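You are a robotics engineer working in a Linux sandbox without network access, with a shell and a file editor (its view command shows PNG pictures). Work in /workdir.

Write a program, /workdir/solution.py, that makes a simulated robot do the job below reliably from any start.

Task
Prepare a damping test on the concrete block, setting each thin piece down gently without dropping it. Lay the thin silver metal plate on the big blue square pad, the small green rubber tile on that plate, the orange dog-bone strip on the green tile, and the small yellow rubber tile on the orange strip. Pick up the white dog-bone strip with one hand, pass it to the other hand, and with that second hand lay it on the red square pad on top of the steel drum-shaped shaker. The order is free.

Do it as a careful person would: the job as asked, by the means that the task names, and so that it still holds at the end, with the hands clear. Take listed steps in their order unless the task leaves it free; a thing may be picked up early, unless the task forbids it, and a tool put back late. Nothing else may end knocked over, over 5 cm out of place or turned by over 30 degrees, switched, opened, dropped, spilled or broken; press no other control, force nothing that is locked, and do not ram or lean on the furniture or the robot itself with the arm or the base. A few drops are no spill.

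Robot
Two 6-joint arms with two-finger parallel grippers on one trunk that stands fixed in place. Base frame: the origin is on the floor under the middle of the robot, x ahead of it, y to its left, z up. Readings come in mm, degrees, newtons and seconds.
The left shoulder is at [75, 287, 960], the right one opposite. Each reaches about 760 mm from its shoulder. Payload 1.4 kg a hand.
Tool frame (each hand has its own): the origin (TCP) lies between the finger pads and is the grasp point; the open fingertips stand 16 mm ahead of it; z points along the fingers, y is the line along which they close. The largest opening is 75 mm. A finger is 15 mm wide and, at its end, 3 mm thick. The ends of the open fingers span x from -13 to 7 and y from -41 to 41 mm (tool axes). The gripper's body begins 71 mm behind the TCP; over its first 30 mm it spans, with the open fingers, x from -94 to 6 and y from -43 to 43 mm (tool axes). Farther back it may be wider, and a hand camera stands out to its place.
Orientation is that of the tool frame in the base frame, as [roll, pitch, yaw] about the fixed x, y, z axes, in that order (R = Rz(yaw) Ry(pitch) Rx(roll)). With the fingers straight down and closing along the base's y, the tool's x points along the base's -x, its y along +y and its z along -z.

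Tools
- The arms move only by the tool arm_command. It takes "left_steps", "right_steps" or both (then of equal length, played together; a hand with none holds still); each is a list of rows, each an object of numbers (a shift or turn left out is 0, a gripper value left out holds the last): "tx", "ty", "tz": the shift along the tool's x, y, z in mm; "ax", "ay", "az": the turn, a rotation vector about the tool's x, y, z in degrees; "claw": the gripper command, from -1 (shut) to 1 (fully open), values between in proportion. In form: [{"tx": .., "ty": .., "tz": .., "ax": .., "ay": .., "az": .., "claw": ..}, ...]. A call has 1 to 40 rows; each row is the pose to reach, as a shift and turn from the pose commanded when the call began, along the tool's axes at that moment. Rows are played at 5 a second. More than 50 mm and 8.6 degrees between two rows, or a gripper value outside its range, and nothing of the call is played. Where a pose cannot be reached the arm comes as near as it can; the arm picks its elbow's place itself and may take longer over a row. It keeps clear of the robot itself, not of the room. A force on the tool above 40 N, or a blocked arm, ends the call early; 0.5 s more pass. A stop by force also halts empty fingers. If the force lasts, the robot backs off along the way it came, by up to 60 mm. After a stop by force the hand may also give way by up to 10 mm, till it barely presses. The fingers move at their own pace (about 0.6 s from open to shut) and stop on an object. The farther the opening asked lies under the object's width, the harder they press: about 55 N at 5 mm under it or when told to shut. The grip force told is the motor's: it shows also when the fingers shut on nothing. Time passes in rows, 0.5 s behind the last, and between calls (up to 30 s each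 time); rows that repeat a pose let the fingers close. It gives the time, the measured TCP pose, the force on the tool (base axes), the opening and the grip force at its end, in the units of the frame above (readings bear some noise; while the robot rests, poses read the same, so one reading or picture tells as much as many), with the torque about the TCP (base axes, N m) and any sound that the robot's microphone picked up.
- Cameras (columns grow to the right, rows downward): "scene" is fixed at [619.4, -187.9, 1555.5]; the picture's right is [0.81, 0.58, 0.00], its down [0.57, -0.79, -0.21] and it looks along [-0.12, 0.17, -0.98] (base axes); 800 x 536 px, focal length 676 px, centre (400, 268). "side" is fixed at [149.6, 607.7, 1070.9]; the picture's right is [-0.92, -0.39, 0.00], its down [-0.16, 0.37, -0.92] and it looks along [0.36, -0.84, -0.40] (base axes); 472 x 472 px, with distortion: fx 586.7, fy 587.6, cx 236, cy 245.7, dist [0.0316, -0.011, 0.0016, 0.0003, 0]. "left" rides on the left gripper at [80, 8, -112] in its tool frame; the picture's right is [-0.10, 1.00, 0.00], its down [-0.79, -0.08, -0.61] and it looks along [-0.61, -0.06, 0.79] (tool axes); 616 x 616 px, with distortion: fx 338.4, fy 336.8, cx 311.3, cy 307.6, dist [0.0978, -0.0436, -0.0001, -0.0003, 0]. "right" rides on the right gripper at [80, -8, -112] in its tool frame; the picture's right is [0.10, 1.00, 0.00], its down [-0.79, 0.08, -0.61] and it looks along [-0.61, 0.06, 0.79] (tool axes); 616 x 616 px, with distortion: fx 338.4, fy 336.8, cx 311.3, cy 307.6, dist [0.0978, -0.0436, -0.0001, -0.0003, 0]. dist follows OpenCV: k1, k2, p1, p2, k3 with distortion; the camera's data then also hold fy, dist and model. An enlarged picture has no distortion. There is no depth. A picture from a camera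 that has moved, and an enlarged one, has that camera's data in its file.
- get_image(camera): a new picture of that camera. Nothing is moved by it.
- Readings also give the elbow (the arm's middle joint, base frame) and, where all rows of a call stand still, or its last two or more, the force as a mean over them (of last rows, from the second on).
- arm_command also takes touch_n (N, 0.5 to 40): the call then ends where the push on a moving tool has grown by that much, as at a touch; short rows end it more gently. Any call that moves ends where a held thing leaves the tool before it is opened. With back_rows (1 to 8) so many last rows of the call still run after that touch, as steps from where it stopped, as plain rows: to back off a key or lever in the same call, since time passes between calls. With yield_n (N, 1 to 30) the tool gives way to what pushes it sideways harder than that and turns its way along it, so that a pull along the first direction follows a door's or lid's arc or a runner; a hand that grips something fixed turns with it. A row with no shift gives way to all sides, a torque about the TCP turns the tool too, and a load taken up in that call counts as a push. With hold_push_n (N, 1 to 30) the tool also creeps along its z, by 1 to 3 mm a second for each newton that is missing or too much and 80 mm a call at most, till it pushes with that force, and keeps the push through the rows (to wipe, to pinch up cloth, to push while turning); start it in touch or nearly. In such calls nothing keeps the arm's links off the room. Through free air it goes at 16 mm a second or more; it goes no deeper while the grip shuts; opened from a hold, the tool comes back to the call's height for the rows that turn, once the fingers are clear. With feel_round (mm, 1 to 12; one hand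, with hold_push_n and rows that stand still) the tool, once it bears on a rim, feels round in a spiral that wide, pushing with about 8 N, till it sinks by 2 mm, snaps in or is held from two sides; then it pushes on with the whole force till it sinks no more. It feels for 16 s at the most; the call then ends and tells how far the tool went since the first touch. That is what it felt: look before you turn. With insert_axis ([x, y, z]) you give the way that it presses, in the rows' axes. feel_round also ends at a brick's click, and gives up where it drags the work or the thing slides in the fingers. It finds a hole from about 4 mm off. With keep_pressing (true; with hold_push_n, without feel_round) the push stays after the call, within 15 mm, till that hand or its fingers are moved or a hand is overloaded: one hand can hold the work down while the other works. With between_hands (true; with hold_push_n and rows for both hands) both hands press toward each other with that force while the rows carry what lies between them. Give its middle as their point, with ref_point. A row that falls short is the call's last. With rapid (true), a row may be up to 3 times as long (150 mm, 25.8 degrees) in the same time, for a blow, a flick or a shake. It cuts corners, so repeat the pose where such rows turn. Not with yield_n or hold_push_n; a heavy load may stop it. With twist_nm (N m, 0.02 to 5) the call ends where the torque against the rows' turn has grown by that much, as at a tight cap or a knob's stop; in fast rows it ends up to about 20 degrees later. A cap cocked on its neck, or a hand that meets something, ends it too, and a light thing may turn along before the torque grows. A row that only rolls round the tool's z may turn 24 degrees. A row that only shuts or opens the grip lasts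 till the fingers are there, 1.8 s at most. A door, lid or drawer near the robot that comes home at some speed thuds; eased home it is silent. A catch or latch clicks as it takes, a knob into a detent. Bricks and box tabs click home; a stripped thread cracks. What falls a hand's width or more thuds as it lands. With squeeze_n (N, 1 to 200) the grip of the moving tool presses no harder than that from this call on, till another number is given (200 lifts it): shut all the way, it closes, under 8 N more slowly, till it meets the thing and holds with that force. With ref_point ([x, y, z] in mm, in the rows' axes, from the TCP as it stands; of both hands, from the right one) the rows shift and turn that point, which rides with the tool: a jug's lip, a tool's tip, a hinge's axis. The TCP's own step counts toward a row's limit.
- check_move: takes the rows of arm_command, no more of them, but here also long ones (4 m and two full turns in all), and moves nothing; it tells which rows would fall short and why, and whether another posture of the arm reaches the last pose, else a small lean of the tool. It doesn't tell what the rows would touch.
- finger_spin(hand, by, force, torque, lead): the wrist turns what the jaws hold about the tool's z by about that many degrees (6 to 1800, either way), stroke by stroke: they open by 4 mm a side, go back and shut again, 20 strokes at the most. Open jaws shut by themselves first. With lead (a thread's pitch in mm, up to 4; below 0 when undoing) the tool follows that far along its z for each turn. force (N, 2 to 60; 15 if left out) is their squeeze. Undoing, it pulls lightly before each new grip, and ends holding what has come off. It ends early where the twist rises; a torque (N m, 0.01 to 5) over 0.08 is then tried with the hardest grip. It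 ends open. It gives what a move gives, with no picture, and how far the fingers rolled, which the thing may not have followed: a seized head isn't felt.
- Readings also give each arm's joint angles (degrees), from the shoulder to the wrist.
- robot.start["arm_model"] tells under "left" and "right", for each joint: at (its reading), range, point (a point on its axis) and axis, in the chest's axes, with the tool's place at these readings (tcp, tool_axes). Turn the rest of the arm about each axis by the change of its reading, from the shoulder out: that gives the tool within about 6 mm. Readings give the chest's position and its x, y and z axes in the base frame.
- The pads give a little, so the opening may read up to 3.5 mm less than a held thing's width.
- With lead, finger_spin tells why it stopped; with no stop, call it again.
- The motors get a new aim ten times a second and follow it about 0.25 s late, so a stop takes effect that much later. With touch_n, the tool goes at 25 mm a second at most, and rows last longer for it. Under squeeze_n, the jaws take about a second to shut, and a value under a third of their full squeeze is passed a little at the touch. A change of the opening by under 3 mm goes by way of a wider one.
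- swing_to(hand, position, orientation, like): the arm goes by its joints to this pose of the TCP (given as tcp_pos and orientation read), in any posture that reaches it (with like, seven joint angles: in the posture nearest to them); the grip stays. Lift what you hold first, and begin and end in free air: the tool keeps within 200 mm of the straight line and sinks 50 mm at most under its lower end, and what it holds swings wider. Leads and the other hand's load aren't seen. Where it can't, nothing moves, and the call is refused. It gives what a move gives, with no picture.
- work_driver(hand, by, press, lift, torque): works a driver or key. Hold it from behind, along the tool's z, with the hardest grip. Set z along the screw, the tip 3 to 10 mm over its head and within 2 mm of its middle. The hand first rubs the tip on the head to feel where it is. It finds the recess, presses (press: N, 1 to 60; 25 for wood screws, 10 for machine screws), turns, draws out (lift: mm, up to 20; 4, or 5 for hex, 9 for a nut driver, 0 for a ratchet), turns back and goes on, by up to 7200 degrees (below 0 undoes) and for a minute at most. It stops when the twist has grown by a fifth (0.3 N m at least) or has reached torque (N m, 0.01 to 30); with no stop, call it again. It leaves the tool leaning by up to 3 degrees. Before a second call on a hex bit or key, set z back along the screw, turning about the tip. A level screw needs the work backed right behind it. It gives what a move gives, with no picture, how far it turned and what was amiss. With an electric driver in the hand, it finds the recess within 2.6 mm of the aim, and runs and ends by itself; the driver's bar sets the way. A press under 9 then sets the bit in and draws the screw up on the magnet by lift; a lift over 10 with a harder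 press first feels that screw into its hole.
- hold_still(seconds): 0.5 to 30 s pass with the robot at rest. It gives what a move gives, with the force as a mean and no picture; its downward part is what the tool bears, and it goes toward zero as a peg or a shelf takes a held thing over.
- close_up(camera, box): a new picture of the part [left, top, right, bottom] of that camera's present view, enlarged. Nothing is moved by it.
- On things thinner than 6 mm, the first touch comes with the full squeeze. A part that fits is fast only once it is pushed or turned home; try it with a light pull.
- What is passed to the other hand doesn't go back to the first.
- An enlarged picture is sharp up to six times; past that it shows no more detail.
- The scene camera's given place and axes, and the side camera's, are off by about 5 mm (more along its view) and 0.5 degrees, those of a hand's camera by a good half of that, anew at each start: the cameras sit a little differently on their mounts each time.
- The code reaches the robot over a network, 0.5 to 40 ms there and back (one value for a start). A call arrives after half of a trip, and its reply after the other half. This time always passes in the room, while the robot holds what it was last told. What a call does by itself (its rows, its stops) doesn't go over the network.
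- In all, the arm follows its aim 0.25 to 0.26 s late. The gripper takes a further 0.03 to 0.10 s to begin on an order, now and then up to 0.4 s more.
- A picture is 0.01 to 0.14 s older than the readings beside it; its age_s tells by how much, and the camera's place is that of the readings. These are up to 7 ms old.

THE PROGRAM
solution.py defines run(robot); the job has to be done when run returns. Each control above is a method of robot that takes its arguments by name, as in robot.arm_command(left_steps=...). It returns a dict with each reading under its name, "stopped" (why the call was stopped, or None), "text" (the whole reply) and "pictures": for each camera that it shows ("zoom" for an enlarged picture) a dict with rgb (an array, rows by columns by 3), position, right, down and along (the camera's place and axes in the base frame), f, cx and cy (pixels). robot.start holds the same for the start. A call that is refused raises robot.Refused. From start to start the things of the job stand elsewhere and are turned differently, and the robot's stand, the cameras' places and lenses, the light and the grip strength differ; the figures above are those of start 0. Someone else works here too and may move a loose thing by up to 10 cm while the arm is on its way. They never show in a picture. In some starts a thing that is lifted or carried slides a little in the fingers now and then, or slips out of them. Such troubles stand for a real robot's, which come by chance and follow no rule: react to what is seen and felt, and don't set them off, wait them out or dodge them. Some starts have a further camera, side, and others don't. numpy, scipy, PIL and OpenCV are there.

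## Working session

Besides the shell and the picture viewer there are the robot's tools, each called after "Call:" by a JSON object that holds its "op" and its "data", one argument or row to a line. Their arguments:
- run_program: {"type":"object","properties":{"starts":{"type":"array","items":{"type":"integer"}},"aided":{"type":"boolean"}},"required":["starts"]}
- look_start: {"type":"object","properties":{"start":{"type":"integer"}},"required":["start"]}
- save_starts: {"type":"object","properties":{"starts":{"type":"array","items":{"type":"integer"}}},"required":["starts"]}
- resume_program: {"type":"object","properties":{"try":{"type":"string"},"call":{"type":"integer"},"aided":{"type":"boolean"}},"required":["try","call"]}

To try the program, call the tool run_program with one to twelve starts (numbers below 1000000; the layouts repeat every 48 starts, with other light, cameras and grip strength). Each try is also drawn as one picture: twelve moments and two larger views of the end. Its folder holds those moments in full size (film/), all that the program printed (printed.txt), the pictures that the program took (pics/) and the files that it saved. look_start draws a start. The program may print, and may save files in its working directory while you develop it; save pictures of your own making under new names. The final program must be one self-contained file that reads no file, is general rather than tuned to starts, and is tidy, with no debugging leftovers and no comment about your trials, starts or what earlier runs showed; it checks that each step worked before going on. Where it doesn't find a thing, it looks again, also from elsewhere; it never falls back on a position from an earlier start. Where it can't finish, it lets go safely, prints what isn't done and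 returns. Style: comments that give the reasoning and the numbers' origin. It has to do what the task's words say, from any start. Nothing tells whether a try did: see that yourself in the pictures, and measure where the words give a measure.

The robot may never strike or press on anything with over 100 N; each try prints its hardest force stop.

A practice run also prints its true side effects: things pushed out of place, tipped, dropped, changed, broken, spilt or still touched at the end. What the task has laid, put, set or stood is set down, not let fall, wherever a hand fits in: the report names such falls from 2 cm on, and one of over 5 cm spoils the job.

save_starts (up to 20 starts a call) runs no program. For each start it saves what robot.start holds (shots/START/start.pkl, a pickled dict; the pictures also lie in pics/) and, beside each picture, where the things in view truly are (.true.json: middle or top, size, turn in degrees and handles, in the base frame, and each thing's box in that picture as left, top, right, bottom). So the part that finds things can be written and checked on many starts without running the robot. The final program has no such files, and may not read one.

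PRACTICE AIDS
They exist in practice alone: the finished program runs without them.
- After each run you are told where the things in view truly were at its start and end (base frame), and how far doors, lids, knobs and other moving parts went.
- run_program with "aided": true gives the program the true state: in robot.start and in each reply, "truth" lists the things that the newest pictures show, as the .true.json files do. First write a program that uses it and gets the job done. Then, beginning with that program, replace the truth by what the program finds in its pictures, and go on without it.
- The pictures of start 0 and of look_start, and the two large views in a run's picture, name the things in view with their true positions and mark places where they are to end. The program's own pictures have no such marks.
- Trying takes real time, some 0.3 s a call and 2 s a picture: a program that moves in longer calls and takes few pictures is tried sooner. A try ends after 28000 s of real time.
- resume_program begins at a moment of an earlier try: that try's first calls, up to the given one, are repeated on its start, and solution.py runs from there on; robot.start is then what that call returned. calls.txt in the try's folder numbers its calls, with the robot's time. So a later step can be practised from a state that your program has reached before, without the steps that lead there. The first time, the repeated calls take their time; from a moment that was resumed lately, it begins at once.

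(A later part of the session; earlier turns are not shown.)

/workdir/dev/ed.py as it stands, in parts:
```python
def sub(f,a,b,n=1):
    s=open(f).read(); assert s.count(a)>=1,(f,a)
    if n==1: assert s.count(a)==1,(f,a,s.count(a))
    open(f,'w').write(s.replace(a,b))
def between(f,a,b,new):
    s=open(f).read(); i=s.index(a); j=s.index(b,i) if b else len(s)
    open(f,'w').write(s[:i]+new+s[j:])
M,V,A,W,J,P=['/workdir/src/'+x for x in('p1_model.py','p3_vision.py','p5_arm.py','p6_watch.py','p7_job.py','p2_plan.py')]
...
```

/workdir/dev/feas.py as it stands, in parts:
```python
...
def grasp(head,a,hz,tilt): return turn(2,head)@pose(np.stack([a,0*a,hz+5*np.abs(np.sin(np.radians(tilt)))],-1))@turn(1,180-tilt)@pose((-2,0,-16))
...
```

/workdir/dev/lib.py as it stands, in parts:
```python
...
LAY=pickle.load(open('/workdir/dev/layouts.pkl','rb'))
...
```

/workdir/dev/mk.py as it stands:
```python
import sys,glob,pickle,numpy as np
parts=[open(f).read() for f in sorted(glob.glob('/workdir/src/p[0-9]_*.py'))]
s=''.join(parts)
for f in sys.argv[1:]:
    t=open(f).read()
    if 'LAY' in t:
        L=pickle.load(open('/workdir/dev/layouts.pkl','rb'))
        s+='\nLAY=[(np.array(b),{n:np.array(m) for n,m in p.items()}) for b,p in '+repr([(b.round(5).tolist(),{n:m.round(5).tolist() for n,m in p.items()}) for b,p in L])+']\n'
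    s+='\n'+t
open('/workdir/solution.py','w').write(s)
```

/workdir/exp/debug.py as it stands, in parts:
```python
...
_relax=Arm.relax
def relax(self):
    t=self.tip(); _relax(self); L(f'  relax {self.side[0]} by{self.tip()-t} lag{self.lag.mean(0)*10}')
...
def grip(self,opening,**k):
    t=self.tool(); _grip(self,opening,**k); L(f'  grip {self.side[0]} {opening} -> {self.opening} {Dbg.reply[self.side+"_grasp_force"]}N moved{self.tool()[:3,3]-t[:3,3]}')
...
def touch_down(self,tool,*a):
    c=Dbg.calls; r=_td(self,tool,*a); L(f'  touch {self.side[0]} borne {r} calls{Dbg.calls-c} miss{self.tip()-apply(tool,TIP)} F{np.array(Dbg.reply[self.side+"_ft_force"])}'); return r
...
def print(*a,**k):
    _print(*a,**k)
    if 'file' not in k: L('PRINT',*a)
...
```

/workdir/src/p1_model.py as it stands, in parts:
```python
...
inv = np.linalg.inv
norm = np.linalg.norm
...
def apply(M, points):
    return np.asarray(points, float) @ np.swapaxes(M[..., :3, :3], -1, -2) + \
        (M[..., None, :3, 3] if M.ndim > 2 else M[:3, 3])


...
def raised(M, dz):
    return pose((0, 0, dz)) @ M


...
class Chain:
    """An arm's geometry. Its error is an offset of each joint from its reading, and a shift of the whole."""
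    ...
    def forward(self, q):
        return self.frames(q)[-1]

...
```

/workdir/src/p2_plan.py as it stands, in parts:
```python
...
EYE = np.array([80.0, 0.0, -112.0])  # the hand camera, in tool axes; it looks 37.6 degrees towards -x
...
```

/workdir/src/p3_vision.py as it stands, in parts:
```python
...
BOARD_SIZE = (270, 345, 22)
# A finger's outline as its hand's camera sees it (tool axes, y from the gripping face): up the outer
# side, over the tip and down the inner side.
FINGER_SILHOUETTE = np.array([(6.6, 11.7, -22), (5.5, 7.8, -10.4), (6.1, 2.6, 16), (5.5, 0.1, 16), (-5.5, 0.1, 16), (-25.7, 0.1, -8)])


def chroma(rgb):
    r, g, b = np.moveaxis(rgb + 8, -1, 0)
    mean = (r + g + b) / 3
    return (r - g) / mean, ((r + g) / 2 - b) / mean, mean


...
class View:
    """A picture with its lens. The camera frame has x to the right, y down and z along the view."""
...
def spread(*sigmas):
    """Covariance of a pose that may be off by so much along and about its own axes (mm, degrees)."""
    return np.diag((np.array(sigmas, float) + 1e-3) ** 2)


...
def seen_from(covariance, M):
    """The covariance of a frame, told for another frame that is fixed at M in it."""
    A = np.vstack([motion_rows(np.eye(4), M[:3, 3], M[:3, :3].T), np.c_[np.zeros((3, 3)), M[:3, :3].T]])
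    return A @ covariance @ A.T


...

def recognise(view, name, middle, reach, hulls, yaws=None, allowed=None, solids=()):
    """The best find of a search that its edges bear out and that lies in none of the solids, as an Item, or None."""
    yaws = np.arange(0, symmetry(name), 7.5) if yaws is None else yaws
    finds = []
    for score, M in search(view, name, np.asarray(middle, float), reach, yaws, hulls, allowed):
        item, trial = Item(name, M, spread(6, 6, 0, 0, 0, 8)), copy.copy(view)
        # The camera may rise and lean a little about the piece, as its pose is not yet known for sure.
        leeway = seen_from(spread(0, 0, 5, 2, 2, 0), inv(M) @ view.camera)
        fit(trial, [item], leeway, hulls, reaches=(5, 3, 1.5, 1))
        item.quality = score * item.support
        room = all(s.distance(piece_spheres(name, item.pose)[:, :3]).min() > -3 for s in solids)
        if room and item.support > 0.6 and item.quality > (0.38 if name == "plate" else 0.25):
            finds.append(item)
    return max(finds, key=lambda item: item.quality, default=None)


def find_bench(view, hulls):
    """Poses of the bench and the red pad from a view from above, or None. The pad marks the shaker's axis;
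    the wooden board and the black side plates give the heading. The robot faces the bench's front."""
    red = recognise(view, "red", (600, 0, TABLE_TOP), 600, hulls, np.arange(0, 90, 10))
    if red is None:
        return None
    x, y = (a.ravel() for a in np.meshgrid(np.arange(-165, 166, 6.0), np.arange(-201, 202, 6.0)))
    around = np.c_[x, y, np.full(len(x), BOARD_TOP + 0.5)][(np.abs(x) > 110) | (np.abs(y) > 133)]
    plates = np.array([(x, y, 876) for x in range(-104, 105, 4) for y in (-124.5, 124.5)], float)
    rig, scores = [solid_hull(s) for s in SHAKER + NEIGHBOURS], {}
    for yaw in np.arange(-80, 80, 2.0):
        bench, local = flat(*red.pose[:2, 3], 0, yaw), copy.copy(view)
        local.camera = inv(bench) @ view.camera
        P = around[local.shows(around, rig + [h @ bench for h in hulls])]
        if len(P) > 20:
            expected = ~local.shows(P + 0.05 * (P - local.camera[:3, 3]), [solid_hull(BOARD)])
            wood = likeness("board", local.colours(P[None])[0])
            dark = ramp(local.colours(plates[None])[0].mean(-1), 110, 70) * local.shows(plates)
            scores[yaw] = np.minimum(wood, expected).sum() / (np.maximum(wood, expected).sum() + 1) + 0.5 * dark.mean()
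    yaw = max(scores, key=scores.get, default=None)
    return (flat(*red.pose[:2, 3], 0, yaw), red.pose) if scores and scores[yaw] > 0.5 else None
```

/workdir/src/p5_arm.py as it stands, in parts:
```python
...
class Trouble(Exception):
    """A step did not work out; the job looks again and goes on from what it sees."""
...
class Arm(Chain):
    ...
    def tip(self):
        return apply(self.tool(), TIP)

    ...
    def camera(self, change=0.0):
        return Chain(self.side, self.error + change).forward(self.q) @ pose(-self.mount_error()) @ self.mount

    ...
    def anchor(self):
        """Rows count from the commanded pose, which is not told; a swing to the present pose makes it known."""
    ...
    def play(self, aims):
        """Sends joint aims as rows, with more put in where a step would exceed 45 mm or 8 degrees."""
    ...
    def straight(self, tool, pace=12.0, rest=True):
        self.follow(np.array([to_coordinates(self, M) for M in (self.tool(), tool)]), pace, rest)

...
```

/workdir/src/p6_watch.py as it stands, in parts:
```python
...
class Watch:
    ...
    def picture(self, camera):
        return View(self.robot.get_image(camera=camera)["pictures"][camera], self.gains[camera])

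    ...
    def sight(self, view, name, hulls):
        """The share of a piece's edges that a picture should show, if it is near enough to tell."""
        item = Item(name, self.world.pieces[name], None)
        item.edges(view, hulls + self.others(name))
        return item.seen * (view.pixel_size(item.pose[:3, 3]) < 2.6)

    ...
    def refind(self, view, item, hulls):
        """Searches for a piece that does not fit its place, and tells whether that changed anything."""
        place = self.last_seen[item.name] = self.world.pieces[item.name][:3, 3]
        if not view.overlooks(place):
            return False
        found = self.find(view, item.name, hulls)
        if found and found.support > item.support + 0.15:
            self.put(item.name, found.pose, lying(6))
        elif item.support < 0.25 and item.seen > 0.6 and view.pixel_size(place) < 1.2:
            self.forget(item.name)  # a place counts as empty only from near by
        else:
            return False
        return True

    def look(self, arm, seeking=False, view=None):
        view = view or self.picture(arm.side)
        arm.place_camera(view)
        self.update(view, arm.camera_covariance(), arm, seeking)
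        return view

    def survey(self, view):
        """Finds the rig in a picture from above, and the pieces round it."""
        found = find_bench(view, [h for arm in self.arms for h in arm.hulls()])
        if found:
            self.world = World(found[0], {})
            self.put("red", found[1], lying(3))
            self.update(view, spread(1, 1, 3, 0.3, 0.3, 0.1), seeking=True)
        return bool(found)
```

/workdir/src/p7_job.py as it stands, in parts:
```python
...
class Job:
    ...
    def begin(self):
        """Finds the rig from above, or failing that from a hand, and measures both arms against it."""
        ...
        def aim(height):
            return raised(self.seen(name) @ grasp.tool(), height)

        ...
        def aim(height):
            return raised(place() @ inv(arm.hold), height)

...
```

```bash
cd /workdir && cat src/p7_job.py; cat exp/debug.py; cat dev/ed.py
```

```text
# ----------------------------------------------------------------------------
# The job
# ----------------------------------------------------------------------------
STACK = ("plate", "green", "orange", "yellow")
# How far from the middle of its goal a piece may lie (mm) and still be well borne up.
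LEEWAY = {"white": 28, "plate": 12, "green": 8, "orange": 10, "yellow": 12}
PATIENCE = 16  # steps spent on a piece before it is given up; it needs two or three
# Where to look for a lost piece (bench frame): all round the board, the robot's side first.
HAUNTS = ((-190, 90), (-190, -90), (-60, 225), (-110, -225), (70, 225), (40, -215))


class Job:
    def __init__(self, robot):
        self.robot = robot
        self.arms = [Arm(robot, side) for side in ("left", "right")]
        self.arms[0].partner, self.arms[1].partner = self.arms[::-1]
        self.watch = Watch(robot, self.arms)
        self.failures = {name: [] for name in GOAL}  # the grasps that have failed, and where the piece lay
        self.spent = dict.fromkeys(GOAL, 0)
        self.hunts = dict.fromkeys(PIECES, 0)
        self.second_hand = None  # the arm that the white strip has been passed to
        self.at_work = set()  # the arms whose fingers are close to something

    @property
    def world(self):
        return self.watch.world

    def placed(self, name):
        pieces, goal = self.world.pieces, GOAL[name]
        if name not in pieces or goal not in pieces or goal in GOAL and not self.placed(goal):
            return False
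        offset = pieces[name][:3, 3] - self.world.top(goal)[:3, 3]
        return abs(offset[2]) < 1 and norm(offset[:2]) < LEEWAY[name] and (name != "white" or bool(self.second_hand))

    def pile(self, name):
        """A piece and those that it has been laid on."""
        return {name} | (self.pile(GOAL[name]) if name in GOAL and self.placed(name) else set())

    def seen(self, name):
        """The pose of a piece that the newest picture has shown, or of one that lies hidden on such."""
        if name in self.watch.refuted or not self.pile(name) & self.watch.confirmed:
            raise Trouble(f"the {name} piece is not to be seen in its place")
        return self.world.pieces[name]

    def moved(self, name, before):
        if name not in self.world.pieces:
            return True
        change = untwist(inv(before) @ self.world.pieces[name])
        return norm(change[:3]) > 10 or abs(change[5]) > 8

    # Getting about

    def travel(self, arm, tool, pace=38.0):
        corners, gap = plan_path(self.world, arm, arm.tool(), tool, max(arm.opening, arm.gape), arm.load_spheres(),
                                 other=arm.partner.body())
        if gap < -8:
            raise Trouble(f"the {arm.side} arm has no free way")
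        arm.follow(corners, pace * (0.7 if arm.load else 1))
        self.at_work.discard(arm)

    def park(self, arm):
        tool = resting_pose(self.world, arm)
        if not arm.load and norm(arm.miss(tool)[:3]) > 100:
            self.travel(arm, tool)

    # Finding things

    def begin(self):
        """Finds the rig from above, or failing that from a hand, and measures both arms against it."""
        start = {camera: View(self.robot.start["pictures"][camera], gains) for camera, gains in self.watch.gains.items()}
        for arm in self.arms:
            arm.anchor()
        found = self.watch.survey(start["scene"])
        for camera in ("scene", "left", "right"):
            found = found or self.watch.survey(self.watch.picture(camera))
        if not found:
            raise Trouble("the shaker was not found")
        for arm in self.arms:
            self.watch.look(arm, True, start[arm.side])

    def overview(self):
        for arm in self.arms:
            self.park(arm)
        for camera in ("scene", "side"):
            if camera == "scene" or camera in self.watch.gains and self.watch.missing():
                self.watch.update(self.watch.picture(camera), FIXED_CAMERA, seeking=True)

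    def hunt(self, name):
        """Looks for a piece where it was last, then with the fixed cameras, then all round the shaker."""
        self.hunts[name] += 1
        last = self.watch.last_seen.get(name)
        haunts = list(apply(self.world.bench, [(x, y, BLOCK_TOP) for x, y in HAUNTS]))
        if last is not None:
            haunts.sort(key=lambda point: norm(point[:2] - last[:2]))
        for count, point in enumerate([last, None] + haunts):
            if name in self.world.pieces:
                return
            if count == 1:
                self.overview()
            elif point is not None:
                found = vantage(self.world, [arm for arm in self.arms if not arm.load], self.world.ground(point))
                if found:
                    self.park(found[0].partner)
                    self.travel(*found)
                    self.watch.look(found[0], seeking=True)
            if count == 2:
                self.watch.last_seen.pop(name, None)
        if name not in self.world.pieces:
            raise Trouble(f"the {name} piece was not found")

    # Picking up

    def fetch(self, name):
        for lost in self.watch.missing():
            # A piece that is not needed yet could still be in the way.
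            if lost in (name, GOAL[name]) or not self.hunts[lost]:
                return self.hunt(lost)
        above = [n for n in self.world.upon(name) + self.world.upon(GOAL[name]) if n != name and n in GOAL]
        if above:
            return self.clear_away(above[0])
        shunned = {key for place, key in self.failures[name] if not self.moved(name, place)}
        if name != "white":
            plan = plan_move(self.world, self.arms, name, shunned)
        else:
            # Once passed, the strip stays with the second hand if that can take it up and lay it.
            plan = self.second_hand and plan_move(self.world, [self.second_hand], name, shunned)
            if not plan:
                self.second_hand, plan = None, plan_white(self.world, self.arms, shunned)
        if not plan:
            self.failures[name].clear()
            raise Trouble(f"no hand can take the {name} piece")
        self.pick(*plan[1:])

    def clear_away(self, name):
        while self.world.upon(name):
            name = self.world.upon(name)[0]
        picks = [(s, arm, g) for arm in self.arms for s, g in ranked_picks(self.world, name, arm)[:1]]
        if not picks:
            raise Trouble(f"the {name} piece is in the way and out of reach")
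        _, arm, grasp = max(picks, key=lambda e: e[0])
        self.pick(arm, grasp)
        if arm.load:
            self.put_away(arm)

    def pick(self, arm, grasp):
        """Takes a piece, or returns empty-handed if the plan no longer suits what is seen from near by."""
        name, planned = grasp.name, self.world.pieces[grasp.name]

        def aim(height):
            return raised(self.seen(name) @ grasp.tool(), height)

        def room():
            return margin(self.world, arm, (self.world.pieces[name] @ grasp.tool())[None], grasp.opening, skip=(name,))[0]

        expected = room()
        self.park(arm.partner)
        arm.gape = grasp.opening
        self.travel(arm, standoff(self.world, arm, planned @ grasp.tool(), planned[:3, 3], grasp.opening))
        self.watch.look(arm, seeking=True)
        if self.moved(name, planned) or room() < min(expected - 0.25, 0.5):
            return
        self.failures[name].append((planned, (arm.side, grasp.heading) + grasp.key()))  # until it has worked
        if norm(arm.miss(aim(30))[:3]) > 50:
            self.travel(arm, aim(40), 25)
            self.watch.look(arm, seeking=True)
        self.at_work.add(arm)
        for attempt in range(3):
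            arm.straight(aim(SIZE[name][2] + 7), 14)
            self.watch.look(arm)
            arm.settle(aim(SIZE[name][2] + 6), 2.0)
            if grasp.height:
                arm.straight(aim(0), 5)
            else:
                arm.touch_down(aim(0))  # it goes on pressing, so that the tips stay on the block as they close
            self.watch.look(arm)
            miss = arm.tip() - apply(aim(0), TIP)
            if norm(miss[:2]) < 5 and miss[2] < 3.5:
                break
        lies = self.seen(name)
        arm.grip(0)
        if not arm.holds(grasp.width):
            raise Trouble(f"the fingers shut to {arm.opening:.0f} mm on the {name} piece")
        self.failures[name].pop()
        arm.take(name, grasp.width, grasp.hold(inv(lies) @ arm.tool()), 0.7)
        self.watch.forget(name)
        arm.straight(raised(arm.tool(), 30), 8)
        self.at_work.discard(arm)
        self.watch.look(arm)

    # Laying down

    def choose_lay(self, arm):
        """The held piece's pose on its goal, or None."""
        name = arm.load
        lays = ranked_lays(self.world, name, arm, arm.hold, arm.width, self.world.top(GOAL[name]))
        if lays and name == "orange" and "yellow" in self.world.pieces:
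            # The strip overhangs the stack, and must leave room to take the yellow tile and to lay it.
            def outlook(lay):
                plan = plan_move(self.world.changed(orange=lay[1]), self.arms, "yellow")
                return min(lay[0], 0.7) + min(plan[0], 0.6) if plan else -9
            lays = [max([lay for lay in lays if lay[0] > lays[0][0] - 0.4][:9], key=outlook)]
        return lays[0][1] if lays else None

    def lay(self, arm):
        goal = GOAL[arm.load]
        if goal not in self.world.pieces:
            return self.hunt(goal)
        planned, place = self.world.pieces[goal], self.choose_lay(arm)
        if place is None:
            return self.put_away(arm)
        on_goal = inv(planned) @ place
        self.approach(arm, place)
        if self.moved(goal, planned):
            return
        if goal in self.watch.refuted:
            return self.watch.forget(goal)
        self.seen(goal)
        if arm.room(arm.inverse(self.world.pieces[goal] @ on_goal @ inv(arm.hold))) < 3:
            place = self.choose_lay(arm)  # now that the arm's error is known here
            on_goal = on_goal if place is None else inv(self.world.pieces[goal]) @ place
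        self.set_down(arm, lambda: self.world.pieces[goal] @ on_goal, goal)

    def put_away(self, arm):
        """Lays the held piece on a free part of the block, from where it can be taken anew."""
        place = free_lay(self.world, arm, arm.load, arm.hold, arm.width)
        if place is None:
            raise Trouble(f"there is no room to put the {arm.load} piece down")
        self.approach(arm, place)
        self.set_down(arm, lambda: place)

    def approach(self, arm, place):
        self.park(arm.partner)
        self.travel(arm, standoff(self.world, arm, raised(place @ inv(arm.hold), -10), place[:3, 3], arm.width,
                                  arm.load_spheres(), 28))
        self.watch.look(arm, seeking=True)

    def set_down(self, arm, place, goal=None):
        """Lowers the held piece until it is borne, and lets go. `place` tells where, by the newest pictures."""
        name = arm.load

        def aim(height):
            return raised(place() @ inv(arm.hold), height)

        def astray():
            """How far the piece is from its place, in units of what is allowed."""
            offset = apply(inv(place()) @ arm.tool(), arm.hold[:3, 3])
            across = offset @ place()[:3, :3].T @ self.world.pieces[goal][:3, 1] if name == "yellow" and goal else 0
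            # The yellow tile must balance on the strip's neck, which leaves 4 mm to either side.
            return max(norm(offset[:2]) / 4, abs(across) / 1.5, offset[2] / 4)

        if norm(arm.miss(aim(20))[:3]) > 40:
            self.travel(arm, aim(28), 25)
            self.watch.look(arm, seeking=True)
        self.at_work.add(arm)
        for attempt in range(5):
            arm.straight(aim(7), 10)
            self.watch.look(arm)
            if goal in self.watch.refuted:
                raise Trouble(f"the {goal} piece is gone from its place")
            arm.settle(aim(5), 1.2, 3)
            borne = arm.touch_down(aim(0))
            arm.relax()
            self.watch.look(arm)
            if borne and astray() < 1 + attempt / 4:
                break
        else:
            raise Trouble(f"the {name} piece did not come to rest in its place")
        lies = arm.tool() @ arm.hold
        arm.load = None
        self.watch.put(name, flat(*lies[:2, 3], place()[2, 3], yaw_of(lies)), lying(3))
        arm.grip(arm.width + 10)
        arm.straight(raised(arm.tool(), 40), 8)
        self.at_work.discard(arm)
        self.watch.look(arm, seeking=True)

    # The handover

    def hand_over(self, giver):
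        taker = giver.partner
        plan = plan_handover(self.world, giver, taker, giver.hold, giver.width, second_grasps(self.world, taker))
        if plan is None:
            return self.put_away(giver)
        _, place, grasp = plan

        def aim(back):
            # The tips may go a little past the strip's underside, as the tab will overhang the pad.
            return self.world.pieces["white"] @ grasp.tool() @ pose((0, 0, 1.5 - back))

        self.park(taker)
        self.travel(giver, place @ inv(giver.hold))
        self.watch.look(giver, seeking=True)
        try:
            self.watch.put("white", giver.tool() @ giver.hold, spread(4, 4, 4, 2, 2, 3))
            taker.gape = 44
            # From a little higher the camera sees more of the strip's face.
            self.travel(taker, raised(aim(BACK_OFF), 35 * (grasp.tilt < 60)))
            self.watch.look(taker, seeking=True)
            self.seen("white")
            self.at_work.add(taker)
            taker.straight(aim(20), 10)
            self.watch.look(taker)
            taker.settle(aim(18))
            taker.straight(aim(0), 6)
            self.watch.look(taker)
            taker.settle(aim(0))
            taker.grip(0)
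            if not taker.holds(grasp.width):
                raise Trouble("the second hand missed the white strip")
            taker.take("white", grasp.width, grasp.hold(inv(self.world.pieces["white"]) @ taker.tool()), 1)
        finally:
            self.watch.forget("white")
        giver.load, self.second_hand, self.at_work = None, taker, {giver}
        giver.grip(giver.width + 16)
        giver.straight(giver.tool() @ pose((0, 0, -BACK_OFF)), 12)
        self.park(giver)
        self.watch.look(taker, seeking=True)

    # The whole

    def recover(self):
        """After a trouble: frees the fingers, draws the hands back and looks at what has become of things."""
        for arm in self.arms:
            if arm.dropped:
                self.watch.forget(*arm.dropped)
            if arm.dropped or arm.adrift or arm in self.at_work:
                arm.dropped = None
                if not arm.load:
                    arm.grip(max(arm.gape, arm.opening + 12))
                if arm in self.at_work:
                    arm.straight(raised(arm.tool(), 40), 8)
                    self.at_work.discard(arm)
                if arm.adrift:
                    arm.anchor()
                self.watch.look(arm, seeking=True)

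    def undone(self):
        return [name for name in ("white",) + STACK if not self.placed(name)]

    def next_piece(self):
        """A held piece; else the white strip, as no stack is in the way yet, unless it keeps failing."""
        held = [arm.load for arm in self.arms if arm.load]
        undone = self.undone()
        ready = held or [n for n in undone if GOAL[n] not in undone]
        return min((n for n in ready if self.spent[n] < PATIENCE), key=lambda n: self.spent[n] // 8, default=None)

    def step(self, name):
        self.spent[name] += 1
        self.recover()
        holder = next((arm for arm in self.arms if arm.load), None)
        if holder is None:
            self.fetch(name)
        elif name == "white" and holder is not self.second_hand:
            self.hand_over(holder)
        elif GOAL[name] in self.undone():
            self.put_away(holder)
        else:
            self.lay(holder)

    def finish(self):
        """Empties the hands, takes them away and looks at the result."""
        self.recover()
        for arm in self.arms:
            if arm.load:
                self.put_away(arm)
        self.overview()

    def work(self):
        self.begin()
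        finishes = 0
        while finishes < 6:
            name = self.next_piece()
            try:
                if name:
                    self.step(name)
                else:
                    finishes += 1
                    self.finish()
                    if not self.next_piece():
                        return
            except (Trouble, self.robot.Refused) as trouble:
                print(f"Setback: {trouble}.")


def run(robot):
    job = Job(robot)
    try:
        job.work()
    except Trouble as trouble:
        print(f"Nothing is done: {trouble}.")
        return
    for name in job.undone():
        print(f"Not done: the {name} piece does not lie on the {GOAL[name]} one.")
    if not job.undone():
        print("Done: the stack stands on the blue pad and the white strip lies on the red pad.")
import pickle,time,traceback
np.set_printoptions(precision=1,suppress=True,linewidth=250)
def draw(view,items,hulls=(),scale=1,gamma=1):
    im=np.clip(view.rgb,0,255).astype(np.uint8).copy()
    own=[i.hulls() for i in items]
    for k,it in enumerate(items):
        it=copy.copy(it); P,T,W,lit=it.edges(view,list(hulls)+[h for j,hs in enumerate(own) if j!=k for h in hs])
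        if len(P)<1: continue
        t,c=find_edges(view,it.name,P,T,W,lit,max(1,1.5*np.median(view.pixel_size(P))))
        for p,tt,cc,px in zip(P,t,c,view.pixel_size(P)):
            u=view.pixels(p); ok=cc>.3 and abs(tt)<2.2*np.hypot(.5*px,.25)
            cv2.circle(im,tuple((u*16).round().astype(int)),16,(0,255,255) if ok else (255,0,255),-1,cv2.LINE_AA,4)
    return im
class Dbg: fits=[]; held=None; n=0; calls=0; f=None; last=None; t=0; step=''; truth=None; log=[]; job=None
def L(*a):
    if Dbg.f is None: Dbg.f=open('trace.txt','w')
    print(f'[{Dbg.calls:3d} {Dbg.t:5.1f}]',*a,file=Dbg.f,flush=True)
class Spy:
    def __init__(s,r): s.r=r; s.start=r.start; s.Refused=r.Refused
    def __getattr__(s,k):
        f=getattr(s.r,k)
        def g(**kw):
            Dbg.calls+=1; r=f(**kw); Dbg.t=r.get('time',Dbg.t); Dbg.truth=r.get('truth',Dbg.truth); Dbg.reply=r
            if r.get('stopped') or 'sound' in r.get('text','').lower() or 'thud' in r.get('text',''): L('  !!',k,r.get('stopped'),[l for l in r['text'].split('\n') if 'sound' in l.lower() or 'thud' in l])
            if k=='get_image':
                p=dict(r['pictures'][kw['camera']]); p['rgb']=None; Dbg.pic=p
            return r
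        return g
_fit=fit
def fit(view,items,covariance,fixed=(),riding=(),*a,**k):
    Dbg.fits.append(items[0]); return _fit(view,items,covariance,fixed,riding,*a,**k)
_cl=Watch.check_load
def check_load(self,view,arm,hulls):
    Dbg.fits=[]; _cl(self,view,arm,hulls); b=max(Dbg.fits,key=lambda i:i.quality); b.rel=inv(arm.tool())@b.pose; Dbg.held=b; Dbg.nfit=(len(Dbg.fits),Dbg.fits.index(b)); Dbg.fits=[]
Watch.check_load=check_load
_update=Watch.update
def update(self,view,covariance,arm=None,seeking=False):
    t0=time.process_time(); before=arm.tool() if arm else None; P0=dict(self.world.pieces); h0=arm.hold if arm and arm.load else None
    if arm: Dbg.log.append(pickle.dumps(dict(n=Dbg.n,call=Dbg.calls,camera=view.camera,cov=covariance,seeking=seeking,side=arm.side,pic=getattr(Dbg,'pic',None),watch={k:v for k,v in vars(self).items() if k not in('robot','arms','world')},world=(self.world.bench,self.world.pieces),arms={a.side:{k:v for k,v in vars(a).items() if k not in('robot','partner','as_read')} for a in self.arms})))
    Dbg.held=None; items=_update(self,view,covariance,arm,seeking)
    if Dbg.held is not None: Dbg.held.pose=arm.tool()@Dbg.held.rel; items=items+[Dbg.held]
    hulls=[solid_hull(s,1) for s in self.world.rig]+[h for o in self.arms if o is not arm for h in o.hulls()]+(hand_hulls(arm.tool(),arm.opening) if arm else [])
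    im=draw(view,items,hulls); cv2.putText(im,f'{Dbg.n} {Dbg.step}',(4,im.shape[0]-8),0,.7,(255,255,0),2); cv2.imwrite(f'o{Dbg.n:03d}.jpg',im[...,::-1],[1,88])
    s=f'look{Dbg.n}{"S" if seeking else " "} {arm.side[0] if arm else "-"} '+' '.join(f'{"*" if i is Dbg.held else ""}{i.name[:2]}{i.support:.1f}/{i.seen:.1f}' for i in items if i.seen>.1)
    if arm: s+=f' tip{apply(arm.tool(),TIP)} d{untwist(inv(before@pose(TIP))@arm.tool()@pose(TIP))}'
    for n,M in self.world.pieces.items():
        d=untwist(inv(P0[n])@M) if n in P0 else None
        if d is None or norm(d)>2.5: s+=f' {n[:2]}->{M[:3,3]}'+('' if d is None else f'{d}')
    s+=''.join(f' LOST {n}' for n in P0 if n not in self.world.pieces)
    if h0 is not None:
        M=arm.tool()@arm.hold; s+=f' dhold{untwist(inv(h0)@arm.hold)}'+(f' fits{Dbg.nfit}' if Dbg.nfit[0]>1 else '')
        if GOAL[arm.load] in self.world.pieces: s+=f' off{M[:3,3]-self.world.top(GOAL[arm.load])[:3,3]} lev{np.degrees(M[2,:2])}'
    L(s,'%.1fs'%(time.process_time()-t0)); Dbg.n+=1
    return items
Watch.update=update
_follow=Arm.follow
def follow(self,corners,pace,rest=True):
    _follow(self,corners,pace,rest); m=self.miss(from_coordinates(corners[-1])); r=Dbg.reply
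    L(f'  move {self.side[0]} len{path_length(corners).sum():.0f} miss{from_coordinates(corners[-1])[:3,:3]@m[:3]}{m[3:]} F{np.array(r[self.side+"_ft_force"])} w{self.opening:.1f}')
Arm.follow=follow
_relax=Arm.relax
def relax(self):
    t=self.tip(); _relax(self); L(f'  relax {self.side[0]} by{self.tip()-t} lag{self.lag.mean(0)*10}')
Arm.relax=relax
_grip=Arm.grip
def grip(self,opening,**k):
    t=self.tool(); _grip(self,opening,**k); L(f'  grip {self.side[0]} {opening} -> {self.opening} {Dbg.reply[self.side+"_grasp_force"]}N moved{self.tool()[:3,3]-t[:3,3]}')
Arm.grip=grip
_td=Arm.touch_down
def touch_down(self,tool,*a):
    c=Dbg.calls; r=_td(self,tool,*a); L(f'  touch {self.side[0]} borne {r} calls{Dbg.calls-c} miss{self.tip()-apply(tool,TIP)} F{np.array(Dbg.reply[self.side+"_ft_force"])}'); return r
Arm.touch_down=touch_down
_pp=plan_path
def plan_path(*a,**k):
    t0=time.process_time(); r=_pp(*a,**k); L(f'  path least{r[1]:.0f} {time.process_time()-t0:.1f}s'); return r
def wrapjob(name):
    f=getattr(Job,name)
    def g(self,*a,**k):
        old=Dbg.step; Dbg.step=name+' '+' '.join(x if isinstance(x,str) else x.name if isinstance(x,Grasp) else (x.load or '') if isinstance(x,Arm) else '' for x in a)
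        L('==',Dbg.step,*[x.side for x in a if isinstance(x,Arm)],*[{k:float(v) for k,v in vars(x).items() if k in('heading','along','tilt','lean','skew')} for x in a if isinstance(x,Grasp)])
        try: return f(self,*a,**k)
        except Trouble as e: L('TROUBLE',e); raise
        finally: Dbg.step=old
    setattr(Job,name,g)
for _n in('pick','lay','hand_over','hunt','put_away','clear_away','finish'):
    if hasattr(Job,_n): wrapjob(_n)
_ph=plan_handover
def plan_handover(*a):
    r=_ph(*a)
    if Dbg.step.startswith('hand'): L('  handover',r and (round(r[0],2),r[1][:3,3],round(yaw_of(r[1])),r[2].heading,r[2].along,r[2].tilt))
    return r
_print=print
def print(*a,**k):
    _print(*a,**k)
    if 'file' not in k: L('PRINT',*a)
_run=run
def run(robot):
    try: _run(Spy(robot))
    except Exception: L(traceback.format_exc()); print([l[:150] for l in traceback.format_exc().split('\n') if '^^' not in l][-5:])
    finally: pickle.dump(Dbg.log,open('looks.pkl','wb')); print('calls',Dbg.calls,'looks',Dbg.n,'cpu %.0f'%time.process_time())
def sub(f,a,b,n=1):
    s=open(f).read(); assert s.count(a)>=1,(f,a)
    if n==1: assert s.count(a)==1,(f,a,s.count(a))
    open(f,'w').write(s.replace(a,b))
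def between(f,a,b,new):
    s=open(f).read(); i=s.index(a); j=s.index(b,i) if b else len(s)
    open(f,'w').write(s[:i]+new+s[j:])
M,V,A,W,J,P=['/workdir/src/'+x for x in('p1_model.py','p3_vision.py','p5_arm.py','p6_watch.py','p7_job.py','p2_plan.py')]
D='/workdir/exp/debug.py'
```

```bash
cd /workdir && cp -r src src_014 && cat dev/t_bench.py && cat > /tmp/e1.py <<'EOF'
import sys; sys.path.insert(0,'/workdir/dev')
from ed import *
# 3: silhouette
between(V,"# A finger's outline as its hand's camera sees it","\n\ndef chroma",
'''# A finger's outline as its hand's camera sees it (tool axes, y from the gripping face): up the outer
# side, over the tip and down the inner side. The tips touch some 3 mm beyond it along the line of sight.
FINGER_SILHOUETTE = np.array([(8.3, 11.7, -24.5), (7.2, 7.8, -12.9), (7.8, 2.6, 13.5), (7.2, 0.1, 13.5),
                              (-3.8, 0.1, 13.5), (-24, 0.1, -10.5)])
''')
# 1, 2: recognise
sub(V,'''def recognise(view, name, middle, reach, hulls, yaws=None, allowed=None, solids=()):
    """The best find of a search that its edges bear out and that lies in none of the solids, as an Item, or None."""''',
'''def recognise(view, name, middle, reach, hulls, yaws=None, allowed=None, solids=(), least=0.6):
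    """The best find of a search, as an Item, or None. The `least` share of its edges must bear it out,
    and it must lie in none of the solids."""''')
sub(V,"leeway = seen_from(spread(0, 0, 5, 2, 2, 0), inv(M) @ view.camera)",
"rise = max(5, norm(M[:3, 3] - view.camera[:3, 3]) / 50)\n        leeway = seen_from(spread(0, 0, rise, 2, 2, 0), inv(M) @ view.camera)")
sub(V,'''if room and item.support > 0.6 and item.quality''','''if room and item.seen > 0.3 and item.support > least and item.quality''')
sub(V,"hulls, np.arange(0, 90, 10))","hulls, np.arange(0, 90, 10), least=0.45)")
sub(W,"if found and found.support > item.support + 0.15:","if found and found.seen > 0.5 and found.support > item.support + 0.15:")
sub(W,"spread(1, 1, 3, 0.3, 0.3, 0.1)","spread(1, 1, 7, 0.3, 0.3, 0.1)")
between(J,"    def begin(self):","    def overview",
'''    def begin(self):
        """Finds the rig from above, or failing that from a hand, and measures both arms against it."""
        views = {camera: View(self.robot.start["pictures"][camera], gains) for camera, gains in self.watch.gains.items()}
        for arm in self.arms:
            arm.anchor()
        for cameras in (["scene"], ["scene"], ["scene", "left", "right"]):
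            if any(self.watch.survey(copy.copy(views[camera])) for camera in cameras):
                break
            # The hands may hide the pad. They start above all that stands here, so they can rise and swing aside.
            for arm in self.arms:
                outward = 20 if arm.side == "left" else -20
                arm.straight(raised(arm.forward(arm.q + (outward, 0, 0, 0, 0, 0)), 35), 30)
            views = {camera: self.watch.picture(camera) for camera in ("scene", "left", "right")}
        else:
            raise Trouble("the shaker was not found")
        for arm in self.arms:
            self.watch.look(arm, True, views[arm.side])

''')
# 4
between(A,"    def relax(self):","    def grip(self",
'''    def relax(self, kept=0.0):
        """Takes back all but a share of the pressing, which would make the hand slide when the fingers move."""
        neutral = self.q + self.lag.mean(0)
        self.play([neutral + kept * (self.aim - neutral)])

''')
sub(J,'''                arm.touch_down(aim(0))  # it goes on pressing, so that the tips stay on the block as they close
''','''                arm.touch_down(aim(0))
                if not grasp.lean:  # a leaning hand must still sink as its fingers close
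                    arm.relax(0.6)
''')
sub(D,'''def relax(self):
    t=self.tip(); _relax(self);''','''def relax(self,*a):
    t=self.tip(); _relax(self,*a);''')
EOF
python3 /tmp/e1.py && python3 dev/mk.py exp/debug.py && grep -n "for cameras in" -A12 src/p7_job.py
```

```text
from lib import *
import geo
for s in map(int,sys.argv[1:]):
    st=geo.load(s); B,P=LAY[s%48]
    class R: start=st
    arms=[Arm(R,k) for k in('left','right')]; hulls=[h for a in arms for h in a.hulls()]; o=f'{s:2d}'
    for cam in('scene','left','right','side'):
        if cam not in st['pictures']: continue
        v=View(st['pictures'][cam],colour_gains(st['pictures'][cam]))
        hs=[h for a in arms for h in (hand_hulls(a.tool(),75) if a.side==cam else a.hulls())]
        it=Item('red',P['red'],None); it.edges(v,hs)
        f=find_bench(v,hs)
        c=search(v,'red',np.array((600,0,886.)),600,np.arange(0,90,10),hs) if not f and it.seen>.3 else []
        o+=f' | {cam} seen{it.seen:.1f} '+(str(untwist(inv(B)@f[0])[[0,1,5]].round(0)) if f else 'NONE '+str([(round(a,2),int(norm(m[:2,3]-P["red"][:2,3]))) for a,m in c]))
    print(o,flush=True)
75:        for cameras in (["scene"], ["scene"], ["scene", "left", "right"]):
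76-            if any(self.watch.survey(copy.copy(views[camera])) for camera in cameras):
77-                break
78-            # The hands may hide the pad. They start above all that stands here, so they can rise and swing aside.
79-            for arm in self.arms:
80-                outward = 20 if arm.side == "left" else -20
81-                arm.straight(raised(arm.forward(arm.q + (outward, 0, 0, 0, 0, 0)), 35), 30)
82-            views = {camera: self.watch.picture(camera) for camera in ("scene", "left", "right")}
83-        else:
84-            raise Trouble("the shaker was not found")
85-        for arm in self.arms:
86-            self.watch.look(arm, True, views[arm.side])
87-
```

```bash
cd /workdir && cat > /tmp/e2.py <<'EOF'
import sys; sys.path.insert(0,'/workdir/dev')
from ed import *
between(J,'        for cameras in (["scene"], ["scene"]',"        for arm in self.arms:\n            self.watch.look(arm, True, views",
'''        found = self.watch.survey(views["scene"])
        for cameras in (["scene"], ["scene", "left", "right"]):
            if not found:
                # The hands may hide the pad. They start above all that stands here, so they can rise and swing aside.
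                for arm, outward in zip(self.arms, (20, -20)):
                    arm.straight(raised(arm.forward(arm.q + (outward, 0, 0, 0, 0, 0)), 35), 30)
                views = {camera: self.watch.picture(camera) for camera in ("scene", "left", "right")}
                found = any(self.watch.survey(copy.copy(views[camera])) for camera in cameras)
        if not found:
            raise Trouble("the shaker was not found")
''')
EOF
python3 /tmp/e2.py && python3 dev/mk.py exp/debug.py && cd dev && cat lib.py | head -30 && (timeout 500 python3 t_bench.py $(seq 0 29) > /tmp/b1.txt & timeout 500 python3 t_bench.py $(seq 30 59) > /tmp/b2.txt; wait; cat /tmp/b1.txt /tmp/b2.txt | cut -c1-170 | sed 's/ | side.*//')
```

```text
import glob,sys
import os; os.environ["OMP_NUM_THREADS"]=os.environ["OPENBLAS_NUM_THREADS"]="1"
sys.path.insert(0,'/workdir/dev')
for _f in sorted(glob.glob('/workdir/src/p[0-9]_*.py')): exec(compile(open(_f).read(),_f,'exec'))
np.set_printoptions(precision=2,suppress=True,linewidth=200)
exec(open('/workdir/dev/viz.py').read())
from logs import *
import pickle,time
LAY=pickle.load(open('/workdir/dev/layouts.pkl','rb'))
cv2.setNumThreads(1)
 0 | scene seen1.0 [-3.  3.  0.] | left seen0.0 NONE [] | right seen0.0 NONE []
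 1 | scene seen0.9 [2. 9. 0.] | left seen0.0 NONE [] | right seen0.0 NONE []
 2 | scene seen1.0 [-1.  1. -1.] | left seen0.0 NONE [] | right seen0.0 NONE []
 3 | scene seen1.0 [-3.  8.  0.] | left seen0.0 NONE [] | right seen0.0 NONE []
 4 | scene seen1.0 [ 3. 10. -1.] | left seen0.0 NONE [] | right seen0.0 NONE []
 5 | scene seen1.0 [-10.   4.   0.] | left seen0.0 NONE [] | right seen0.0 NONE []
 6 | scene seen1.0 [ 1. -2.  0.] | left seen0.0 NONE [] | right seen0.0 NONE []
 7 | scene seen1.0 [2. 8. 0.] | left seen0.0 NONE [] | right seen0.0 NONE []
 8 | scene seen1.0 [-11.   0.  -1.] | left seen0.0 NONE [] | right seen0.0 NONE []
 9 | scene seen1.0 [2. 6. 0.] | left seen0.0 NONE [] | right seen0.0 NONE []
10 | scene seen1.0 [ 8. -1.  1.] | left seen0.4 NONE [] | right seen0.0 NONE []
11 | scene seen1.0 [-5. -2.  0.] | left seen0.0 NONE [] | right seen0.0 NONE []
12 | scene seen1.0 [-4. -4.  2.] | left seen0.0 NONE [] | right seen0.0 NONE []
13 | scene seen1.0 [-11.   6.   1.] | left seen0.0 NONE [] | right seen0.0 NONE []
14 | scene seen0.9 [-4.  3.  1.] | left seen0.0 NONE [] | right seen0.0 NONE []
15 | scene seen1.0 [-11.  -7.  -1.] | left seen0.0 NONE [] | right seen0.0 NONE []
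16 | scene seen1.0 [2. 5. 0.] | left seen0.0 NONE [] | right seen0.3 NONE [(0.23, 25)]
17 | scene seen1.0 [-2. -1. -1.] | left seen0.0 NONE [] | right seen0.0 NONE []
18 | scene seen0.7 [-1.  7.  0.] | left seen0.0 NONE [] | right seen0.3 NONE []
19 | scene seen1.0 [-7. 10.  0.] | left seen0.0 NONE [] | right seen0.0 NONE []
20 | scene seen1.0 [-5.  1. -1.] | left seen0.0 NONE [] | right seen0.0 NONE []
21 | scene seen1.0 [-6.  1. -2.] | left seen0.0 NONE [] | right seen0.0 NONE []
22 | scene seen1.0 [-3.  8. -4.] | left seen0.0 NONE [] | right seen0.6 [-20.  10.   6.]
23 | scene seen1.0 [-7. 14.  0.] | left seen0.0 NONE [] | right seen0.0 NONE []
24 | scene seen1.0 [2. 4. 2.] | left seen0.0 NONE [] | right seen0.0 NONE []
25 | scene seen0.8 [-9.  9.  2.] | left seen0.0 NONE [] | right seen0.5 [-20.  18.   4.]
26 | scene seen1.0 [ 0. 10. -1.] | left seen0.0 NONE [] | right seen0.0 NONE []
27 | scene seen1.0 [-3. -5.  0.] | left seen0.0 NONE [] | right seen0.0 NONE []
28 | scene seen0.9 [-4.  5.  0.] | left seen0.0 NONE [] | right seen0.0 NONE []
29 | scene seen1.0 [1. 8. 0.] | left seen0.0 NONE [] | right seen0.0 NONE []
30 | scene seen1.0 [-2.  3.  0.] | left seen0.0 NONE [] | right seen0.4 NONE [(0.26, 29), (0.23, 39)]
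31 | scene seen1.0 [-4.  4. -1.] | left seen0.0 NONE [] | right seen0.0 NONE []
32 | scene seen1.0 [-2.  7. -2.] | left seen0.0 NONE [] | right seen0.0 NONE []
33 | scene seen1.0 [-4. -3.  0.] | left seen0.0 NONE [] | right seen0.0 NONE []
34 | scene seen1.0 [-1.  2. -2.] | left seen0.0 NONE [] | right seen0.1 NONE []
35 | scene seen1.0 [ 1. 11.  0.] | left seen0.0 NONE [] | right seen0.0 NONE []
36 | scene seen0.9 [-8.  0. -2.] | left seen0.0 NONE [] | right seen0.0 NONE []
37 | scene seen1.0 [-5. -9. -1.] | left seen0.0 NONE [] | right seen0.0 NONE []
38 | scene seen1.0 [ 4. -4. -1.] | left seen0.0 NONE [] | right seen0.0 NONE []
39 | scene seen1.0 [-1.  1. -1.] | left seen0.0 NONE [] | right seen0.0 NONE []
40 | scene seen1.0 [ 0.  5. -1.] | left seen0.0 NONE [] | right seen0.0 NONE []
41 | scene seen1.0 [ 2. -2.  0.] | left seen0.0 NONE [] | right seen0.0 NONE []
42 | scene seen1.0 [ 4.  2. -1.] | left seen0.0 NONE [] | right seen0.0 NONE []
43 | scene seen1.0 [-2. -5. -2.] | left seen0.0 NONE [] | right seen0.0 NONE []
44 | scene seen1.0 [-10.   8.  -1.] | left seen0.0 NONE [] | right seen0.0 NONE []
45 | scene seen1.0 [ 3.  6. -1.] | left seen0.0 NONE [] | right seen0.0 NONE []
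46 | scene seen0.8 [ 1. -4.  1.] | left seen0.0 NONE [] | right seen0.0 NONE []
47 | scene seen1.0 [3. 5. 0.] | left seen0.0 NONE [] | right seen0.0 NONE []
48 | scene seen1.0 [1. 4. 0.] | left seen0.0 NONE [] | right seen0.0 NONE []
49 | scene seen0.9 [-8.  7.  0.] | left seen0.0 NONE [] | right seen0.0 NONE []
50 | scene seen1.0 [ 0.  1. -1.] | left seen0.0 NONE [] | right seen0.0 NONE []
51 | scene seen1.0 [ 3. -2.  2.] | left seen0.0 NONE [] | right seen0.4 NONE [(0.32, 31), (0.3, 49), (0.27, 68)]
52 | scene seen1.0 [13.  4.  1.] | left seen0.0 NONE [] | right seen0.0 NONE []
53 | scene seen1.0 [ 3. -1.  0.] | left seen0.0 NONE [] | right seen0.1 NONE []
54 | scene seen1.0 [2. 2. 0.] | left seen0.0 NONE [] | right seen0.0 NONE []
55 | scene seen1.0 [-4.  5.  2.] | left seen0.0 NONE [] | right seen0.4 NONE [(0.39, 87), (0.38, 53), (0.28, 74)]
56 | scene seen1.0 [2. 1. 1.] | left seen0.0 NONE [] | right seen0.0 NONE []
57 | scene seen1.0 [-8. -2. -2.] | left seen0.0 NONE [] | right seen0.0 NONE []
58 | scene seen1.0 [-11.   4.  -1.] | left seen0.4 NONE [(0.24, 18)] | right seen0.0 NONE []
59 | scene seen1.0 [1. 5. 0.] | left seen0.0 NONE [] | right seen0.3 NONE []
```

```bash
cd /workdir && cat > /tmp/e3.py <<'EOF'
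import sys; sys.path.insert(0,'/workdir/dev')
from ed import *
between(J,'        for cameras in (["scene"], ["scene", "left"',"                views = {camera: self.watch.picture(camera)",
'''        # The hands may hide the pad. They start above all that stands here, so they can swing aside,
        # and then lean forward to look for themselves.
        for azimuth, pitch, cameras in ((10, 80, ["scene"]), (-15, 55, ["left", "right"])):
            if not found:
                for arm, outward in zip(self.arms, (1, -1)):
                    arm.straight(arm.forward(np.array([outward * azimuth, 0, 88, pitch, 0, 0])), 30)
''')
EOF
python3 /tmp/e3.py && python3 dev/mk.py exp/debug.py && cd dev && python3 -c "
from lib import *
c=Chain('left')
for a,p in((10,80),(-15,55)):
    T=c.forward(np.array([a,0,88,p,0,0.])); print(T[:3,3],T[:3,2],apply(T,EYE))
print(np.array([LAY[i][0][:2,3] for i in range(48)]).min(0),np.array([LAY[i][0][:2,3] for i in range(48)]).max(0))
"
```

```text
[ 325.58  346.83 1048.32] [ 0.2   0.04 -0.98] [ 225.59  329.2  1141.24]
[ 419.55  203.66 1074.12] [ 0.58 -0.16 -0.8 ] [ 292.73  237.64 1115.42]
[ 423.29 -527.95] [739.95 388.29]
```

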